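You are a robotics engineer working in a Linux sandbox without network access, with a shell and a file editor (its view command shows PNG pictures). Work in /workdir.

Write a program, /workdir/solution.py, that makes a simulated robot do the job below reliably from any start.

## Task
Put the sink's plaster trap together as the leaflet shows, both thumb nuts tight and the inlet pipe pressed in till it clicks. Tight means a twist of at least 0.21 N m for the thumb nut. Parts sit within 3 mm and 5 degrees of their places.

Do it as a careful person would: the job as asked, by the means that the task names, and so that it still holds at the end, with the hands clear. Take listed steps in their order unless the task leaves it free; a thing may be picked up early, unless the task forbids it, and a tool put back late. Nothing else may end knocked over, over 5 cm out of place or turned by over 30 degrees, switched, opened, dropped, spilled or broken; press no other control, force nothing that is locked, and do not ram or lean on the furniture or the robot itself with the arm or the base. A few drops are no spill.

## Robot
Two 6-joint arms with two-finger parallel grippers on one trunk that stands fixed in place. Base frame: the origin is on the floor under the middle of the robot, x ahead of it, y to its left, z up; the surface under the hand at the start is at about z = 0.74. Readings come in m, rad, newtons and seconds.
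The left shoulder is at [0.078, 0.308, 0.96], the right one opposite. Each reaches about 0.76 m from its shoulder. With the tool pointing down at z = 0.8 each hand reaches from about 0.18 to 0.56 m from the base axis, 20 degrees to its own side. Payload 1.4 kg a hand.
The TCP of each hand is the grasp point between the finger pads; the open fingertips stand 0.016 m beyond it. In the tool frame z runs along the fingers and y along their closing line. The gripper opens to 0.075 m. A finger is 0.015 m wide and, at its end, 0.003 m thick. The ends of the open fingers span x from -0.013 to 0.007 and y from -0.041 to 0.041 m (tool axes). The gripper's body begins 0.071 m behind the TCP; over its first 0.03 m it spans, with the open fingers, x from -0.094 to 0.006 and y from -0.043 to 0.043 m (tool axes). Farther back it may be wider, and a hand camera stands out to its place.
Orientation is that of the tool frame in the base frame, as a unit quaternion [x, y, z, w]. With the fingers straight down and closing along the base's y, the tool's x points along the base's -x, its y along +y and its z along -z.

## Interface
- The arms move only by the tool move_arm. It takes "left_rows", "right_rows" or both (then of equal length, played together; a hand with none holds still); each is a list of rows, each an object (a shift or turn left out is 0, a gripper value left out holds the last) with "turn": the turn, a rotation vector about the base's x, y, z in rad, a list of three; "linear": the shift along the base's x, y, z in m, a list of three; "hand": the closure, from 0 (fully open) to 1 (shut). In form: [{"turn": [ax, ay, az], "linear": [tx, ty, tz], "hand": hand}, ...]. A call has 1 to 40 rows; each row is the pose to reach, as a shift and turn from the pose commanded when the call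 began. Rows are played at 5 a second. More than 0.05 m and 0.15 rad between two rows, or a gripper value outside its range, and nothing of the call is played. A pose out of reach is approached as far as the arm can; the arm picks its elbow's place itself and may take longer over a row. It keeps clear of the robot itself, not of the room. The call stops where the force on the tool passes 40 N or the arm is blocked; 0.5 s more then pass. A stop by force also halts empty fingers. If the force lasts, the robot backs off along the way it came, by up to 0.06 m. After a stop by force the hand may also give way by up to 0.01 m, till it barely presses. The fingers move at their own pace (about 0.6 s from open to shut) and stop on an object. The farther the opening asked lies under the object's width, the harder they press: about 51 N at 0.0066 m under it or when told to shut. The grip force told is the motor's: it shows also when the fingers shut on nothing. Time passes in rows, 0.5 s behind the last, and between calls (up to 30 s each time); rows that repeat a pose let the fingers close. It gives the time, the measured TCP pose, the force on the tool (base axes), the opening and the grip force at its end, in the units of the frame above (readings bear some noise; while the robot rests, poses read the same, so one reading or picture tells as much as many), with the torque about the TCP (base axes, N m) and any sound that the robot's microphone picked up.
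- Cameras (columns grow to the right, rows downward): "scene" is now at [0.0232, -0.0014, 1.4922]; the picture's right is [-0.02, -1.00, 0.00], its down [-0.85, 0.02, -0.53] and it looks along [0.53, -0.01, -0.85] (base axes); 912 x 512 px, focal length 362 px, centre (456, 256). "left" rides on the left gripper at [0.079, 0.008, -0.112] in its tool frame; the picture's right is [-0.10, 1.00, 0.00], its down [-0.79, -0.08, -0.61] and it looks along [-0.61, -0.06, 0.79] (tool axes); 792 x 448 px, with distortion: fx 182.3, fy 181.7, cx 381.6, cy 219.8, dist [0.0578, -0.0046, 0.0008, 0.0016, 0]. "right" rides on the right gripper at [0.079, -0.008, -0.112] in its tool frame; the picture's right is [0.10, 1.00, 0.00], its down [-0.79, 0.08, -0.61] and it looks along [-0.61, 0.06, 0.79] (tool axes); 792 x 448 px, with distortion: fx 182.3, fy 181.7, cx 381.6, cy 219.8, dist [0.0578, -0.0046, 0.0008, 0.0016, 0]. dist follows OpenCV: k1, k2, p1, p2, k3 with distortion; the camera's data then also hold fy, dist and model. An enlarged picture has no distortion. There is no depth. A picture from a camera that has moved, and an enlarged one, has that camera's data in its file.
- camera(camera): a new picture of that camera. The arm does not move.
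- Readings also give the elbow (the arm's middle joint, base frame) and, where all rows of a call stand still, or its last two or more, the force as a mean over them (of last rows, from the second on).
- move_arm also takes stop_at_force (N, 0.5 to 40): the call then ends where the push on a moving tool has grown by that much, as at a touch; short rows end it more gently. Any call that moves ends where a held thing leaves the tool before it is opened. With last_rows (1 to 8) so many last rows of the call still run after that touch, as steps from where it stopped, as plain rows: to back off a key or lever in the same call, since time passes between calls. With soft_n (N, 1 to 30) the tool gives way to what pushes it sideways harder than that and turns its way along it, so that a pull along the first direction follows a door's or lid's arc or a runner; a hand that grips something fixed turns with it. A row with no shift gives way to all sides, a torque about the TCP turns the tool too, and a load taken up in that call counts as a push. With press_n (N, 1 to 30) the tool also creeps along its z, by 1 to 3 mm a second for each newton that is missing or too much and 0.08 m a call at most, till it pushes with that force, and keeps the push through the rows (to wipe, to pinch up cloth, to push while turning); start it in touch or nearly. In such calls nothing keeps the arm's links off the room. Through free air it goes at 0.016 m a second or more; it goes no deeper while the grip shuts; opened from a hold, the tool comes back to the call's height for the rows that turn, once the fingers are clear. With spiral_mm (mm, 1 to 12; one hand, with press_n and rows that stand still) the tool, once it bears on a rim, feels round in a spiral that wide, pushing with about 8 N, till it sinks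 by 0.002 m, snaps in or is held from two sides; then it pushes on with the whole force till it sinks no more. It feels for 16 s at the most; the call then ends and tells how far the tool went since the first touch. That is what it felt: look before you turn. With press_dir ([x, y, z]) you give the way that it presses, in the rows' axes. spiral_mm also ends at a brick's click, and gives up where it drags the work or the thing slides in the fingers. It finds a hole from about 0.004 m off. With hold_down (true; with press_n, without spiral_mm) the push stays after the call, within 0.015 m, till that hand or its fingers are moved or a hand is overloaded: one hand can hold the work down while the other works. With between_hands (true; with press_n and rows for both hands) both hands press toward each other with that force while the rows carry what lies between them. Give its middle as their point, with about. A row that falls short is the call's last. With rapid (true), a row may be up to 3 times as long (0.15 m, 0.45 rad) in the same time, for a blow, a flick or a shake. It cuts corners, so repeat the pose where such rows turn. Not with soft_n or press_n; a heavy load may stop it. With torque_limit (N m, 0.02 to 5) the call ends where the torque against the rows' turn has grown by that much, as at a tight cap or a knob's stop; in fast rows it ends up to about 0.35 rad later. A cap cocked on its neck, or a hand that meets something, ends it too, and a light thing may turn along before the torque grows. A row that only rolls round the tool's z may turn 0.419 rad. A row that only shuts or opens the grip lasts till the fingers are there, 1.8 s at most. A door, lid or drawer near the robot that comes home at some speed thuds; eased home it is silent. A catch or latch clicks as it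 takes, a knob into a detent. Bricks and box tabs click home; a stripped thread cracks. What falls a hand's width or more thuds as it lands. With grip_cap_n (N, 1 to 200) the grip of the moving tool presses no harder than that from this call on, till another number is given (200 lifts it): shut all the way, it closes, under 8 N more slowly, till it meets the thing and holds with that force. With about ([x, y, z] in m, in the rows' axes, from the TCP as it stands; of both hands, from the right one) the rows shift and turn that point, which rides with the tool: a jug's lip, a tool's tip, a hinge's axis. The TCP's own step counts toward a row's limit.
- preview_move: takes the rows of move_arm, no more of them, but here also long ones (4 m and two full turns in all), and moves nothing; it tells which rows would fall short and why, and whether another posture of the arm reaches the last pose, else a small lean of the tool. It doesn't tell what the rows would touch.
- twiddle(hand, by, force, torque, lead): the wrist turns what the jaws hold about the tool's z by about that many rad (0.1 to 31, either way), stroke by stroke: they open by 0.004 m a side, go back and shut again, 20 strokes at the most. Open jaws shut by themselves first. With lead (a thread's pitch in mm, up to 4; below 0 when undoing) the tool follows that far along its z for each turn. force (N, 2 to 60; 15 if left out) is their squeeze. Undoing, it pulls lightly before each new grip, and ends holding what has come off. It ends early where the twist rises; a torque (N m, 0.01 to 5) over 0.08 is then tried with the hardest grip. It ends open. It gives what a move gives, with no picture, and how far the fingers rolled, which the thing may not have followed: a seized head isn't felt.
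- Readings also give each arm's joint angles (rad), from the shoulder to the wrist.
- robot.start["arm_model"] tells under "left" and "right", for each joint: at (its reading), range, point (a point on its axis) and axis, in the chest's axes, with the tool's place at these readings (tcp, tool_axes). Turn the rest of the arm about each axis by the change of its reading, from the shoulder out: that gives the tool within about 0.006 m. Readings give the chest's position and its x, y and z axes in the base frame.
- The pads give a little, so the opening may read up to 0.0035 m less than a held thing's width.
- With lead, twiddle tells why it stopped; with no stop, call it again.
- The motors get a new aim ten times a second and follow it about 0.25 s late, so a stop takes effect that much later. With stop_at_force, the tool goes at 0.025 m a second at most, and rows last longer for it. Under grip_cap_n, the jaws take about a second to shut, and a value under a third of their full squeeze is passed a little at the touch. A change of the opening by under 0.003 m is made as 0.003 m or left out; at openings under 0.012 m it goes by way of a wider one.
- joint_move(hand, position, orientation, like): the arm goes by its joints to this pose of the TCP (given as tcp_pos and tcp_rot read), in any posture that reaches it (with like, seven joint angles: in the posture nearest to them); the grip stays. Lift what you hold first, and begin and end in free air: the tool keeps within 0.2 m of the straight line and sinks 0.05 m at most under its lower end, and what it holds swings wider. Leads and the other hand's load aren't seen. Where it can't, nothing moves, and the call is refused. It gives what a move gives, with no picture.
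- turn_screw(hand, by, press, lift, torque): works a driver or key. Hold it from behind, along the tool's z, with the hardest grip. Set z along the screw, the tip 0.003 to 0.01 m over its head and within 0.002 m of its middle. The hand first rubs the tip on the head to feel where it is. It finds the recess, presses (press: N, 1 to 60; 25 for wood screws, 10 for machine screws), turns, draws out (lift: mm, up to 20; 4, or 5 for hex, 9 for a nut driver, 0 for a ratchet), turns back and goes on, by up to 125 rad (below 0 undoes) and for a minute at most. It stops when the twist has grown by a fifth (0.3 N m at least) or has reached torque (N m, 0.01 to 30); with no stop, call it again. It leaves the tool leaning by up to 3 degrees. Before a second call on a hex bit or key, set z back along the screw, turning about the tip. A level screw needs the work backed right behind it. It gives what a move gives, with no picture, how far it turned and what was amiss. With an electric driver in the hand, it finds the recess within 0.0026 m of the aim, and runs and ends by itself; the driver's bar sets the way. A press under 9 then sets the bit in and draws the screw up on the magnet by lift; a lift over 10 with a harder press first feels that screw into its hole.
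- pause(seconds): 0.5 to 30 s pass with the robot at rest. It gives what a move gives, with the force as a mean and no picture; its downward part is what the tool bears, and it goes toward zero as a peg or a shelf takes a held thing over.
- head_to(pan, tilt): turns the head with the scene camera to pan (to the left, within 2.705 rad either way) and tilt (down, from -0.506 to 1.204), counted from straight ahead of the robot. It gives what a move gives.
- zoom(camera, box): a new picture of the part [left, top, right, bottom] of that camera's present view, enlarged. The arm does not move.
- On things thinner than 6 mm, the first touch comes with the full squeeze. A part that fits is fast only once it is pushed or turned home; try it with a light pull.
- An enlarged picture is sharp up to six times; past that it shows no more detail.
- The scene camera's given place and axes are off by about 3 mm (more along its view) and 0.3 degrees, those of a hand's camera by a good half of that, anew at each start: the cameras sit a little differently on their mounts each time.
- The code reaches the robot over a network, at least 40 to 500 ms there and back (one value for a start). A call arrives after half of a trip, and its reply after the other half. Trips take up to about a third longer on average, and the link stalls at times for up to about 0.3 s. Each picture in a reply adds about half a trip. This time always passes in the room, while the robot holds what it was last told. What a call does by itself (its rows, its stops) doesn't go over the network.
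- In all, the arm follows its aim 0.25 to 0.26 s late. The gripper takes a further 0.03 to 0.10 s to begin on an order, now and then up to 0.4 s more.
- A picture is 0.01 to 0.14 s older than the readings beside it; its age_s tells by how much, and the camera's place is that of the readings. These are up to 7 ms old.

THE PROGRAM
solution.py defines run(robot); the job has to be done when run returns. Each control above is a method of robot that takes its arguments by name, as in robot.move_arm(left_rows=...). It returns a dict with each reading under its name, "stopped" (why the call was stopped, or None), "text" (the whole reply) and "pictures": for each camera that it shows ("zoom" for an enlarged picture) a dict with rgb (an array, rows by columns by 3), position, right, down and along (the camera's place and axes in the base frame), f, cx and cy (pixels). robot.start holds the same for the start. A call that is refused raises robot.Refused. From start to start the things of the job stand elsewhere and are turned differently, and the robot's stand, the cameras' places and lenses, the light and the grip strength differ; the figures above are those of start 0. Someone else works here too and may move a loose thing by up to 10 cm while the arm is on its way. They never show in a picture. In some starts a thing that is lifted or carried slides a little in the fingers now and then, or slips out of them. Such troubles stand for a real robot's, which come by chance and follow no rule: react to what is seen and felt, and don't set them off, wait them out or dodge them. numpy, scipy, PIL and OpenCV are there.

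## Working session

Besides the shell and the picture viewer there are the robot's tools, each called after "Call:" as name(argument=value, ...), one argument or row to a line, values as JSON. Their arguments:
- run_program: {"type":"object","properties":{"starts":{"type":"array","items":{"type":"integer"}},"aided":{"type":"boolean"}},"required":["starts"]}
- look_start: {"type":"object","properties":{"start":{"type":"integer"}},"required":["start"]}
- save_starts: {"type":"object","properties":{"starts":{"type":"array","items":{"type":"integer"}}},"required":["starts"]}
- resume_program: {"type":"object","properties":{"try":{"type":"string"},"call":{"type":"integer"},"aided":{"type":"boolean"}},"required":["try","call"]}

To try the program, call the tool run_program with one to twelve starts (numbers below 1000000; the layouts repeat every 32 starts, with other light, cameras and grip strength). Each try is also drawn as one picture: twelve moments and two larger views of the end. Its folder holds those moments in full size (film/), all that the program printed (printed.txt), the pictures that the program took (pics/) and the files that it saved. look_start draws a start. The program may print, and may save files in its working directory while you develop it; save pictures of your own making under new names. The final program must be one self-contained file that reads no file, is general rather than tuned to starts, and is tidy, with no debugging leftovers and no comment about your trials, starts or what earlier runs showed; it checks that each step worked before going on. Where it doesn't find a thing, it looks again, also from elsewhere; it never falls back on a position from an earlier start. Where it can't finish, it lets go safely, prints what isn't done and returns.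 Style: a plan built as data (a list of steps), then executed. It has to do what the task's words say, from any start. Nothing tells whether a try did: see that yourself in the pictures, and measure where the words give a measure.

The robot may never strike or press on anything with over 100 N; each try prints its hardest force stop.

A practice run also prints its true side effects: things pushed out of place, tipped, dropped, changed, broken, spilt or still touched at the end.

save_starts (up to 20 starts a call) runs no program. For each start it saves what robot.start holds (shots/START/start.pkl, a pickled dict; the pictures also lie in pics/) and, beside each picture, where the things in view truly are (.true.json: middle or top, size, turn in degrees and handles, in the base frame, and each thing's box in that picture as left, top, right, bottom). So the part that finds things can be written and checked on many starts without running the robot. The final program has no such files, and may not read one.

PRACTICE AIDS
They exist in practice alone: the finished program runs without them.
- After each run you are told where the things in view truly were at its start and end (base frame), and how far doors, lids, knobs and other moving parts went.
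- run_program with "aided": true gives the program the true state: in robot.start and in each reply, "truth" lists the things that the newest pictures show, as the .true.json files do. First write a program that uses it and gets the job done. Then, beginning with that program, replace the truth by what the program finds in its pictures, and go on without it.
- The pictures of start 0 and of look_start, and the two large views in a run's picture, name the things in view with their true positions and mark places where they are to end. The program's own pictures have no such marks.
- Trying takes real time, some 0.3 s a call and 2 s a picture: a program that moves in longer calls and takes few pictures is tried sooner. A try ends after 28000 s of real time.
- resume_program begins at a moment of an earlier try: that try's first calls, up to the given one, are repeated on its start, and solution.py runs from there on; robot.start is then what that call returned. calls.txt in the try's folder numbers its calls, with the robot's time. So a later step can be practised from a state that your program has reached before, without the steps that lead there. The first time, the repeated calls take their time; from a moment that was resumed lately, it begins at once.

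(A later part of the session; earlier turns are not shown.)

```bash
cd /workdir; ls; wc -l dev/src/*.py
```

```text
dev
pics
runs
shots
solution.py
src
start0
```

```bash
cd /workdir; cat dev/src/e_arm.py
```

```text
cat: dev/src/e_arm.py: No such file or directory
```

```bash
cd /workdir; cat dev/src/h_job.py
```

```text
cat: dev/src/h_job.py: No such file or directory
```

```bash
cd /workdir; wc -l src/*.py; cat src/e_arm.py
```

```text
   163 src/a_geometry.py
   271 src/b_shapes.py
   220 src/c_vision.py
   109 src/d_belief.py
   219 src/e_arm.py
   289 src/f_world.py
   442 src/g_plan.py
   428 src/h_job.py
  2141 total
# ---------------------------------------------------------------- arms

FULL_OPENING = 0.075
STIFFNESS = np.array([80.0, 80.0, 80.0, 10.0, 10.0, 10.0])
FRICTION = np.array([0.18, 0.75, 0.55, 0.3, 0.28, 0.33]) * DEG
SHAKE = np.array([0.5, 1.5, -1.2, 0.8, 0.6, 0.7]) * DEG
PLAY = np.full(6, 0.2 * DEG)
STRETCHED = 55 * DEG
PARK = np.array([-0.9, -0.2, 1.75, 1.42, np.pi / 2, 0.0])


def tucked(q):
    """The parking posture, turned to where the arm points at q."""
    return np.r_[q[0], PARK[1:]]


class Arm:
    """One arm. Joint angles are true ones: the readings plus the offsets that the cameras found."""

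    def __init__(self, world, side):
        self.world, self.side, self.belief = world, side, world.belief
        self.belief.forget(side + " base", spread((13, 11, 4), (0.02, 0.02, 0.3)))
        self.belief.forget(side + " joints", np.array([0.8, 1, 1.3, 2.8, 2.5, 2.5]) * DEG)
        self.belief.forget(side + " play", PLAY)
        self.belief.forget(side + " camera", spread((1.7, 1.7, 3), 0.25))
        self.read_joints = np.zeros(6)
        self.read(world.robot.start)
        self.lead = np.stack([np.zeros(6), FRICTION], 1)
        self.lead_covariance = np.tile(np.diag([0.35, 0.04]) * DEG ** 2, (6, 1, 1))
        self.resume()
        self.held = None

    def read(self, reply):
        self.reported = pose(reply[self.side + "_tcp_pos"],
                             Rotation.from_quat(reply[self.side + "_tcp_rot"]).as_rotvec())
        self.opening, self.posture = reply[self.side + "_grip_width"], list(reply[self.side + "_joint angles"])
        joints = inverse(self.side, self.reported)[0]
        moved = np.linalg.norm(joints - self.read_joints)
        if moved > 0.006:
            self.belief.forget(self.side + " play", PLAY, 0.9 * np.exp(-moved / 0.5))
        self.read_joints = joints

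    def offsets(self):
        return self.belief[self.side + " joints"] + self.belief[self.side + " play"]

    def joints(self):
        return self.read_joints + self.offsets()

    def base(self):
        return twist(self.belief[self.side + " base"])

    def links(self, q):
        return self.base() @ links(self.side, q)

    def pose(self):
        return self.links(self.joints())[3]

    def target(self):
        """The tool's pose that was last aimed at."""
        return self.links(self.aim + self.offsets())[3]

    def roll(self):
        """The last joint's angle in degrees, clockwise as seen from behind the tool."""
        return self.joints()[5] / DEG * (1 if self.side == "right" else -1)

    def blocks(self):
        return [f"{self.side} {block}" for block in ("base", "joints", "play")]

    def reach(self, T):
        """Joint angles for tool poses, the reach to spare and the room left to the joints' ends.
        An arm that falls short of its readings does so the more, the straighter it is."""
        q, spare = inverse(self.side, inv(self.base()) @ T)
        read, short = q - self.offsets(), max(-self.base()[0, 3], 0) * (q[..., 2] < STRETCHED)
        return q, spare - short / 2, np.minimum(read - JOINT_MIN, JOINT_MAX - read).min(-1)

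    def solve(self, T):
        q, spare, room = self.reach(T)
        if spare < 1 * MM or room < 0.01:
            raise Trouble(f"the {self.side} arm does not reach the place")
        return q

    def resume(self):
        """Go on from where the arm is, at the start or after the robot has changed its own command."""
        self.commanded, self.aim, self.adrift = self.reported, self.read_joints, True
        self.heading, self.trim = np.zeros(6), np.zeros(6)

    def anchor(self):
        """Rows count from the robot's command, which is only roughly known while the arm is adrift.
        In free air, a move by the joints sets it anew."""
        if self.adrift:
            with suppress(self.world.robot.Refused):
                self.adrift = bool(self.world.call(
                    "joint_move", hand=self.side, position=self.commanded[:3, 3].tolist(), like=self.posture,
                    orientation=Rotation.from_matrix(self.commanded[:3, :3]).as_quat().tolist())["stopped"])

    def play(self, poses, opening=None, **options):
        """Send poses, as the robot reads them, in as many rows and calls as they need."""
        rows = [self.commanded]
        for T in poses:
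            last = rows[-1]
            count = int(max(np.divide(gap(last, T), (0.045, 0.14)))) + 1
            rows += [between(last, T, (k + 1) / count) for k in range(count)]
        hand = {} if opening is None else {"hand": float(np.clip(1 - opening / FULL_OPENING, 0, 1))}
        for first in range(1, len(rows), 40):
            batch, start = rows[first:first + 40], self.commanded
            turns = Rotation.from_matrix(np.array(batch)[:, :3, :3] @ start[:3, :3].T).as_rotvec()
            reply = self.world.call("move_arm", **options, **{self.side + "_rows": [
                {"linear": (T - start)[:3, 3].tolist(), "turn": turn.tolist(), **hand}
                for T, turn in zip(batch, turns)]})
            self.commanded = batch[-1]
            if "out of reach" in reply["text"]:
                reply["stopped"] = reply["stopped"] or "out of reach"
            if reply["stopped"]:
                self.resume()
                break
        return reply

    def grip(self, opening, **options):
        return self.play([self.commanded], opening, **options)

    def command(self, aim, heading):
        q = aim + self.lead[:, 0] * (not self.adrift) + self.lead[:, 1] * heading + self.trim
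        return forward(self.side, np.clip(q, JOINT_MIN + 0.015, JOINT_MAX - 0.015))

    def error(self):
        return (self.target() - self.pose())[:3, 3]

    def behind(self):
        return inverse(self.side, self.commanded)[0] - self.read_joints

    def learn_lead(self, joints):
        """Correct the sag and the friction of some joints from how far they stayed behind."""
        behind = self.behind()
        for j in np.flatnonzero(joints):
            h = np.array([1, self.heading[j]])
            P = self.lead_covariance[j] + np.diag([0.08, 0.04]) ** 2 * DEG ** 2
            gain = P @ h / (h @ P @ h + (0.2 * DEG) ** 2)
            self.lead[j] += gain * np.clip(behind[j] - h @ self.lead[j], -DEG, DEG)
            self.lead_covariance[j] = P - np.outer(gain, h @ P)
        self.lead[:, 0] = np.clip(self.lead[:, 0], -2.5 * DEG, 2.5 * DEG)
        self.lead[:, 1] = np.clip(self.lead[:, 1], 0.4 * FRICTION, 2 * FRICTION)

    def follow(self, path, free=True, strains=0.0, **options):
        """Pass through joint angles, one a row, leading each joint by what friction holds it back."""
        poses, before, path = [], self.read_joints, np.array(path) - self.offsets()
        for aim, strained in zip(path, path + strains):
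            self.heading = np.clip(self.heading + (aim - self.aim) / (0.15 * DEG), -1, 1)
            self.aim = aim
            poses.append(self.command(strained, self.heading))
        reply = self.play(poses, **options)
        if free:
            if reply["stopped"] or np.linalg.norm(self.error()) > 0.03:
                raise Trouble(f"the {self.side} arm was held up on its way")
            if self.aim[2] > STRETCHED and not self.adrift:
                self.learn_lead((np.abs(self.heading) == 1) & (np.abs(self.aim - before) > DEG))
        return reply

    def go(self, waypoints, **options):
        """Move through joint angles, easing into each of them."""
        path, self.trim = [self.aim + self.offsets()], np.zeros(6)
        for q in waypoints:
            start = path[-1]
            travel = np.divide(gap(forward(self.side, start), forward(self.side, q)), (0.04, 0.13))
            path += [start + (q - start) * share for share in eased(max(*travel, np.abs(q - start).max() / 0.13))]
        return self.follow(path[1:], **options)

    def slide(self, T, pace=0.015, **options):
        """Move the tool in a straight line to T, by at most pace a row."""
        start = self.target()
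        shares = eased(max(np.divide(gap(start, T), (pace, 5 * pace))))
        return self.follow([self.solve(between(start, T, share)) for share in shares], **options)

    def strain(self, q, point, force):
        """How far the joints give when the tool pushes on a point with a force."""
        T, moved = self.links(q)[3], self.links(q + 1e-6 * np.eye(6))[3]
        return (apply(moved @ inv(T), point) - point) @ force / 1e-6 / STIFFNESS

    def bear(self, poses, forces, point, aside=0.0):
        """Pass through poses while bearing down on a point with the given forces, and pushing it aside."""
        path = [self.solve(T) for T in poses]
        return self.follow(path, False, np.array([self.strain(q, point, aside - Z * force) for q, force
                                                  in zip(path, np.broadcast_to(forces, len(path)))]))

    def shake(self, poses, strength, dying=10):
        """Pass through poses with the joints shaken to and fro, so that friction cannot hold them off.
        The shaking dies down over some rows at the last pose."""
        rows = []
        for k, share in enumerate(np.r_[np.ones(len(poses)), np.linspace(0.9, 0, dying)]):
            self.aim = self.solve(poses[min(k, len(poses) - 1)]) - self.offsets()
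            rows.append(self.command(self.aim + SHAKE * strength * share * (-1) ** k, 0))
        self.heading = np.zeros(6)
        return self.play(rows)

    def settle(self, T, tolerance):
        """Slide to a pose and, if friction or sag keep the tool off it, shake it there, making up for what
        it has missed by. A stretched arm swings when it is shaken, so it comes down anew instead."""
        self.slide(T, free=False)
        for attempt in range(5):
            if np.linalg.norm(self.error()) < tolerance + attempt * 0.4 * MM:
                break
            miss = np.clip(self.aim - self.read_joints, -DEG, DEG)
            if self.aim[2] < STRETCHED:
                self.trim += 0.7 * miss
                self.slide(shifted(T, Z * 0.015), free=False)
                self.slide(T, free=False)
            else:
                self.trim += 0.5 * miss * (attempt > 0)
                self.shake([T] * 2, 1, 10 + 4 * attempt)

    def roll_torque(self, reply):
        """The torque against a clockwise roll: the mean of its reading and of what the last joint's lag tells."""
        lag = abs(self.behind()[5] - self.lead[5, 0]) - FRICTION[5]
        return (reply[self.side + "_torque"][2] + STIFFNESS[5] * lag) / 2


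def eased(steps):
    """Shares of a move that begins and ends slowly, and is no faster than one of so many even steps."""
    share = np.linspace(0, 1, int(1.5 * steps) + 3)[1:]
    return share ** 2 * (3 - 2 * share)
```

```bash
cd /workdir; sed -n 1,330p src/h_job.py
```

```text
# ---------------------------------------------------------------- skills

THREAD_START, PITCH, FLAT = 6 * MM, 1 * MM, 45
SNUG, TIGHT = 0.18, 0.37
PULLS = (0, 0, 2.5, 5, 7.5, 10, 12.5, 15, 7.5, 0)
CLICKS = {"click", "snap"}
MOST_HOPS, MOST_TROUBLES = 16, 8


class Fitter:
    """Carries out steps: looks, plans one hop, makes it, and looks again."""

    def __init__(self, robot):
        self.world = World(robot)
        self.planner, self.tank = Planner(self.world), self.world.tank
        self.unsurveyed = list(self.world.arms.values())
        self.hops = self.troubles = 0

    # ---- moving and looking

    def begin(self):
        """Park the arms, and find the tank, the weirs and what stands fast round them."""
        world = self.world
        for arm in world.arms.values():
            arm.go([tucked(arm.joints()), PARK])
            arm.anchor()
        world.turn_head(0.0, 1.0)
        view = world.overview()
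        for parts in ([self.tank], world.weirs):
            world.locate(view, parts)
            if not any(part.known() for part in parts):
                self.hunt(parts[0])
        world.find_fixtures(world.wide_view())
        world.locate(view, [part for part in world.loose_parts if not part.known()])
        world.find_table(view)

    def travel(self, arm, goal, opening=None):
        arm.go(self.planner.path(arm, goal, opening or arm.opening), opening=opening)

    def park(self, arm):
        self.travel(arm, PARK)
        arm.anchor()

    def rise(self, arm, height):
        """Draw the hand up as far as it reaches, and in where the arm would get too stretched."""
        tools = np.array([shifted(arm.target(), Z * height * share) for share in eased(height / 0.015)])
        elbow, wrist = arm.links(arm.joints())[1:3, :3, 3]
        inward, spare = (elbow - wrist) * (1, 1, 0) / np.linalg.norm(elbow - wrist), arm.reach(tools)[1]
        tools = shifted(tools, np.clip(np.clip(spare[0], 4 * MM, 8 * MM) - spare, 0, 0.02)[:, None] * inward)
        q, spare, room = arm.reach(tools)
        within, arm.trim = np.cumprod((spare > 2 * MM) & (room > 0.02)).sum(), np.zeros(6)
        if within:
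            arm.follow(q[:within], free=False)

    def hover(self, arm, point, distances, roll=0.0):
        """Bring the hand to where its camera looks at a point."""
        tools = np.array([pose(point) @ hold_at((0, 0, 0), heading, lean) @ pose(-Z * back)
                          for heading, lean, back in product(range(0, 360, 15), range(0, 61, 10), distances)])
        cost = self.planner.terrain().grasp_cost(arm, shifted(tools, -Z * 0.04), 0.04, 0.04)
        q = arm.reach(tools)[0]
        cost += 10 * np.linalg.norm(tools[:, :3, 3] - point, axis=1) + 3 * np.abs(q[:, 5] - roll)
        if not np.isfinite(cost).any():
            raise Trouble(f"the {arm.side} hand finds no place to look from")
        self.travel(arm, q[cost.argmin()], 0.04)

    def survey(self, arm):
        """Two looks at the tank from well above it, which show how the arm's joints are set."""
        for roll in (-0.6, 0.6):
            self.hover(arm, self.tank.middle(), (0.14, 0.18, 0.22), roll)
            if not any(self.world.look(arm.side, [self.world.face(self.tank)], margin=0.04)):
                raise Trouble(f"the {arm.side} hand's camera does not show the tank")

    def hunt(self, part):
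        """Look for a part from elsewhere: with the hands' cameras, at one patch of the table after another.
        Until the table is mapped, the hands stay high."""
        for arm, y in zip(self.world.arms.values(), (0.17, -0.2)):
            for x in (0.33, 0.5, 0.65):
                if self.world.table:
                    self.hover(arm, np.array([x, y, TABLE]), (0.22, 0.26, 0.3))
                else:
                    arm.go([tucked([0.4])])
                patch = np.array([(x - 0.14, y - 0.22), (x + 0.14, y + 0.22)])
                view = self.world.picture(arm.side, np.array(list(product(*patch.T, [TABLE]))))
                self.world.find(self.world.search(view, patch), part)
                if part.known():
                    break
            self.park(arm)
            if part.known():
                return
        raise Trouble(f"the {part.name} is nowhere to be seen")

    def sight(self, arm, needed, also=(), margin=0.012):
        """Measure parts with the hand's camera. Of the needed ones the first must show; it may hide the others."""
        for part, shows in zip(needed, self.world.look(arm.side, [*needed, *also], margin)):
            if shows is False or (shows is None and part is needed[0]):
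                raise Trouble(f"the {part.name} is not where it was")

    def guides(self):
        """The parts that show where the seats are."""
        return list(dict.fromkeys([self.world.face(self.tank), self.tank]))

    # ---- carrying

    def grips(self, arm, part, skew=0.0):
        """Whether the fingers have stopped at the part's width."""
        return -3.5 * MM < arm.opening + MM - self.planner.handlings[part.name].width < (3.5 + skew / 2) * MM

    def check_grip(self, arm):
        if not self.grips(arm, arm.held):
            part, arm.held = arm.held, None
            part.lose()
            raise Trouble(f"the {part.name} is not in the fingers")

    def take(self, hop):
        arm, part, how = hop.arm, hop.part, hop.grasp

        def grip_pose(height):
            return shifted(part.steadied() @ how.take, Z * height)

        self.travel(arm, arm.solve(grip_pose(APPROACH)), self.planner.handlings[part.name].width + how.play)
        part.loosen()
        self.sight(arm, [self.world.face(part)], margin=0.025)
        arm.settle(grip_pose(0.02), 4 * MM)
        self.sight(arm, [self.world.face(part)])
        arm.settle(grip_pose(0), 3 * MM)
        if gap(arm.pose(), grip_pose(0))[0] > 7 * MM:
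            raise Trouble(f"the fingers do not get round the {part.name}")
        taken = inv(arm.pose()) @ part.steadied()
        arm.grip(0)
        if not self.grips(arm, part, how.skew):
            raise Trouble(f"the fingers miss the {part.name}")
        arm.held = part
        part.put(arm.pose() @ shifted(inv(how.hold), (apply(taken @ how.take, PAD) - PAD) * (1, 0, 1)),
                 gripped(2 + how.skew / 15, 3 + how.skew / 4), arm, PAD)

    def work_loose(self, arm, origin):
        """A grip that is askew tips a weir towards the robot and wedges it in the rack. So push it upright
        and pull harder and harder; if it does not come, let up and let go."""
        part, start, push = arm.held, arm.target(), 2.0
        outward = origin[:3, 0] * np.sign(origin[:3, 0] @ start[:3, 2])
        for pull in PULLS:
            moved = (arm.pose() - start)[:3, 3]
            tool, push = shifted(start, Z * moved[2]), np.clip(push + (MM - moved @ outward) / (2 * MM), 0, 14)
            arm.bear([tool] * 3, -pull, apply(tool, PAD), push * outward)
            if (arm.pose() - start)[2, 3] > 0.022:
                arm.aim = arm.read_joints
                return
        arm.slide(start, free=False)
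        self.release(arm, origin, loose(2, 2))
        raise Trouble(f"the {part.name} sticks")

    def lift(self, hop, origin, height):
        """Lift what the hand has taken. A weir that is gripped askew swings as it comes out."""
        arm, part, top = hop.arm, hop.part, hop.arm.target()[2, 3] + height
        if hop.grasp.askew():
            self.work_loose(arm, origin)
        self.rise(arm, max(top - arm.target()[2, 3], 0))
        self.check_grip(arm)
        if hop.grasp.askew():
            part.loosen(gripped(3, 10, 0))
            self.world.look("scene", [part], 0.03)
        self.sight(arm, [part])

    def release(self, arm, T, deviations, parent=None):
        """Open the fingers and note that the part is left at T."""
        part, arm.held = arm.held, None
        arm.grip(self.planner.handlings[part.name].width + RELEASE_PLAY)
        part.put(T, deviations, parent)

    def set_down(self, arm, goal):
        part, lift = arm.held, self.planner.handlings[arm.held.name].lift

        def tool_at(height):
            return shifted(goal, Z * height) @ inv(part.relative())

        self.travel(arm, arm.solve(tool_at(lift)))
        self.check_grip(arm)
        self.world.look(arm.side, [part])
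        arm.slide(tool_at(-2 * MM), 0.008, free=False)
        if arm.error()[2] < -9 * MM:
            raise Trouble(f"the {part.name} does not come down to the table")
        self.release(arm, goal, loose(3, 3))
        self.rise(arm, lift)

    def drag(self, arm, goal):
        self.rise(arm, 3 * MM)
        arm.slide(shifted(goal, Z * 3 * MM) @ inv(self.tank.relative()), 0.01, free=False)
        arm.slide(goal @ inv(self.tank.relative()), free=False)
        self.release(arm, goal, loose(6, 4))
        self.rise(arm, 0.045)

    # ---- fitting

    def height(self, step):
        """How far the step's part is above its seat."""
        return (inv(self.tank.pose()) @ step.part.pose())[2, 3] - step.seat[2, 3]

    def tool_over(self, hop, height, turn=0.0):
        """The tool's pose with the held part at a height above its seat, turned clockwise by some degrees."""
        goal = shifted(hop.goal, Z * (height + hop.step.seat[2, 3] - hop.goal[2, 3]))
        return self.tank.pose() @ goal @ spin(Z, -turn * DEG) @ inv(hop.part.relative())

    def gauge(self, hop):
        """Measure the held part and its seat. The hand's camera sees a weir edge-on, so where that may have
        swung, the head's camera has the last word."""
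        self.sight(hop.arm, [hop.part], self.guides())
        hop.part.loosen(gripped(3, 4, 0) * hop.grasp.askew())
        self.world.look("scene", [hop.part] + self.guides())

    def enter(self, hop):
        """Bring the held part into the mouth of its seat; a nut is turned on by half a turn."""
        arm, part, step = hop.arm, hop.part, hop.step
        turn = -90 * (step.fasten == "screw")
        self.travel(arm, arm.solve(self.tool_over(hop, step.hover, turn)))
        self.check_grip(arm)
        self.sight(arm, [part, self.world.face(self.tank)])
        for attempt in range(4):
            arm.settle(self.tool_over(hop, step.mouth + 7 * MM, turn), 6 * MM)
            self.gauge(hop)
            heights = step.mouth + np.r_[np.linspace(6, -6, 12), np.linspace(-6, -14, 8)] * MM
            arm.shake([self.tool_over(hop, max(height, -4 * MM), turn) for height in heights], 0.6 + 0.2 * attempt)
            if turn:
                arm.bear([self.tool_over(hop, THREAD_START, turn * (1 - 2 * share)) for share in eased(15)],
                         3, part.middle())
            elif step.inside < self.height(step) < step.mouth - 3 * MM:
                arm.shake([shifted(arm.target(), Z * np.clip(arm.error()[2], -0.01, 0))] * 4, 0.8)
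            self.check_grip(arm)
            aside = abs((inv(self.tank.pose()) @ part.pose() - step.seat)[0, 3])
            if self.height(step) < step.inside and (aside < 6 * MM or step.fasten != "lower"):
                return
            self.rise(arm, 0.025)
            part.loosen(gripped(2.5, 3))
        raise Trouble(f"the {part.name} does not go in")

    def lower(self, hop):
        arm, step, drop = hop.arm, hop.step, hop.goal[2, 3] - hop.step.seat[2, 3]
        arm.slide(self.tool_over(hop, drop - 2 * MM), 0.008, free=False)
        stuck = self.height(step) > drop + 6 * MM
        self.release(arm, self.tank.pose() @ shifted(hop.goal, Z * (stuck * self.height(step) - drop)),
                     spread((0.7, 0.7, 1.5 + 4 * stuck), 0.7), self.tank)
        self.rise(arm, max(step.hover - drop - 0.03, 0.035))

    def stroke(self, arm, nut, stops, force, limit):
        """Roll the open fingers back round a nut, grip it and turn it on from stop to stop (degrees) till the
        twist passes a limit, bearing down so that the tank stays put. Returns the last twist and stop."""
        def tool(roll):
            top = apply(nut.pose(), Z * NUT_HEIGHT * MM)
            out = top - arm.links(PARK)[0, :3, 3]
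            return hold_at(top / MM, np.arctan2(out[1], out[0]) / DEG - roll, 0)

        def rolls(start, end, pace):
            return [tool(start + (end - start) * share) for share in eased(abs(end - start) / pace)]

        arm.bear(rolls(arm.roll(), stops[0], 15), 0, nut.middle())
        self.tank.put(self.tank.pose(), loose(1.5, 4), pivot=nut.middle())
        self.world.belief.doubt(nut.name, spread((0, 0, 0.7), 0))
        self.sight(arm, [self.world.lid], [nut])
        arm.slide(tool(stops[0]), free=False)
        arm.grip(0)
        if not self.grips(arm, nut):
            raise Trouble(f"the fingers miss the {nut.name}")
        point = between(nut.pose(), self.tank.pose(), 0.25)[:3, 3]
        arm.bear([tool(stops[0])] * 4, np.linspace(0.25, 1, 4) * force, point)
        for start, stop in zip(stops, stops[1:]):
            twist = arm.roll_torque(arm.bear(rolls(start, stop, 12), force, point))
            if twist > limit:
                break
        nut.local[2, 3] = max(nut.local[2, 3] - (stop - stops[0]) / 360 * PITCH, (RIM + LID_THICKNESS) * MM)
        arm.bear([arm.pose()] * 3, np.linspace(0.6, 0, 3) * force, point)
        arm.grip(0.044)
        return twist, stop

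    def screw(self, hop):
        """Run a nut down in long strokes, then take it by its flats till two short ones in a row are hard."""
        arm, nut, step = hop.arm, hop.part, hop.step
        self.release(arm, self.tank.pose() @ shifted(hop.goal, Z * self.height(step)),
                     spread((0.3, 0.3, 1), 0.3), self.tank)
        twist, stop, tight = 0.0, 0, 0
        for _ in range(30):
            if twist < SNUG:
                pace, force = (30, 10) if self.height(step) < 3.5 * MM else (60, 4)
                twist, stop = self.stroke(arm, nut, np.arange(-90, 91, pace), force, SNUG)
            else:
                twist, stop = self.stroke(arm, nut, stop % FLAT + np.arange(-FLAT, 1, 7.5), 24, TIGHT)
                tight = tight + 1 if twist > TIGHT else 0
            if tight == 2:
                step.done = True
                return self.rise(arm, 0.03)
        raise Trouble(f"the {nut.name} does not get tight")

    def press(self, hop):
        """Push harder and harder till the part is heard to click."""
        arm, part, step = hop.arm, hop.part, hop.step
        for force in (5, 12, 18, 22, 26, 30, 34):
            arm.bear([self.tool_over(hop, self.height(step) - MM)] * 4, force, part.middle())
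            step.done = bool(CLICKS & set(self.world.sounds))
            if step.done:
                break
        arm.bear([arm.pose()] * 3, np.linspace(0.6, 0, 3) * force, part.middle())
        self.release(arm, self.tank.pose() @ hop.goal, spread((1, 1, 3), 2), self.tank)
        self.rise(arm, 0.035)
        if not step.done:
            raise Trouble(f"the {part.name} does not click")

    # ---- one step

    def make(self, hop):
        arm, part, step = hop.arm, hop.part, hop.step
        entered = step and step.entered()
        if arm.held is not part:
            origin = part.steadied()
            height = step.hover if step and part.parent else self.planner.handlings[part.name].lift
            self.take(hop)
            if part is self.tank:
                return self.drag(arm, hop.goal)
            if not entered:
                self.lift(hop, origin, height)
        if not step:
            return self.set_down(arm, hop.goal)
        self.world.sounds.clear()
        if entered:
            hop.goal = hop.goal @ spin(Z, yaw_of(inv(self.tank.pose() @ hop.goal) @ part.pose()))
        else:
            self.enter(hop)
        getattr(self, step.fasten)(hop)

    def inspect(self, step):
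        """See in a close picture how high a part is over its seat, or that it is not there at all."""
        world, part = self.world, step.part
        view = world.picture("scene", surface(self.tank, coarse=True), 0.03)
```

```bash
cd /workdir; sed -n 331,800p src/h_job.py
```

```text
        for guide in self.guides():
            if guide is not part:
                world.measure(view, guide)
        felt = self.height(step)
        seat = self.tank.pose() @ step.seat @ spin(Z, yaw_of(inv(step.seat) @ part.relative()))

        def support_at(height):
            part.put(shifted(seat, Z * height), spread((0.7, 0.7, 1.2), 0.7), self.tank)
            fit = world.fit(view, part)
            return fit.support if fit and fit.shown > 0.1 else SEEN

        heights = np.r_[felt, np.arange(0, step.mouth + 6 * MM, 3 * MM)]
        if support_at(max(heights, key=lambda height: support_at(height) + 0.15 * (height == felt))) < GONE:
            return part.lose()
        step.done = step.fasten == "lower" and self.height(step) < 3.5 * MM

    def let_go(self, arm, keep):
        """After a hop has failed: leave the tank, or a part in its seat, where it is; lift any other part
        clear and, unless it is among those to keep, put it down."""
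        part, step = arm.held, self.planner.failures[-1].step
        if part is self.tank:
            self.release(arm, part.pose(), loose(6, 4))
        elif step and gap(part.pose(), self.tank.pose() @ step.seat)[0] < step.inside:
            self.release(arm, part.pose(), spread(3, 4), self.tank)
        else:
            self.rise(arm, np.clip(TABLE + 0.16 - part.middle()[2], 0, 0.1))
            if part not in keep:
                self.set_down(arm, self.planner.resting_place(arm))

    def withdraw(self, keep=()):
        """Park the arms."""
        for arm in self.world.arms.values():
            if arm.held:
                with suppress(Trouble):
                    self.check_grip(arm)
            if arm.held:
                self.let_go(arm, keep)
            if np.abs(arm.joints() - PARK).max() > 0.1:
                if not arm.held:
                    arm.grip(min(arm.opening + 0.012, FULL_OPENING))
                    self.rise(arm, 0.05)
                self.park(arm)

    def review(self, steps):
        """Look at the table and the tank, and strike off the steps that are done."""
        self.world.take_stock()
        if not self.tank.known():
            self.hunt(self.tank)
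        for step in list(steps):
            if step.part.parent is self.tank and not step.done:
                self.inspect(step)
            if step.done:
                print(f"Done: {step.name}.")
                steps.remove(step)
                self.hops = self.troubles = 0

    def advance(self, steps):
        """Make the next hop towards the steps that are due; the later ones have a say in where things are put."""
        while self.unsurveyed:
            self.survey(self.unsurveyed[0])
            self.park(self.unsurveyed.pop(0))
        self.planner.easiest_first(steps)
        part = steps[0].part
        if not part.known() or (part.parent is None and self.troubles == MOST_TROUBLES // 2):
            self.hunt(part)
        hop = self.planner.next_hop(steps)
        self.planner.failures.append(hop)
        self.make(hop)
        self.planner.failures.pop()
        self.park(hop.arm)

    def carry_out(self, steps):
        """Work till the list of steps is empty, or till one of them has taken too many tries."""
        while steps:
            if self.hops == MOST_HOPS or self.troubles == MOST_TROUBLES:
                raise Trouble("too many tries")
            self.hops += 1
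            try:
                self.withdraw(keep=self.world.parts if self.troubles % 2 else self.world.weirs)
                self.review(steps)
                if steps:
                    self.advance(steps)
            except Trouble as trouble:
                print(f"Trying again: {trouble}.")
                self.troubles += 1


def run(robot):
    fitter = Fitter(robot)
    steps = assembly(fitter.world)
    try:
        fitter.begin()
        fitter.carry_out(steps)
    except (Trouble, robot.Refused) as trouble:
        print(f"Stopping: {trouble}.")
        with suppress(Trouble, robot.Refused):
            fitter.withdraw()
    print("Not done: " + "; ".join(step.name for step in steps) if steps else "The trap is put together.")
```

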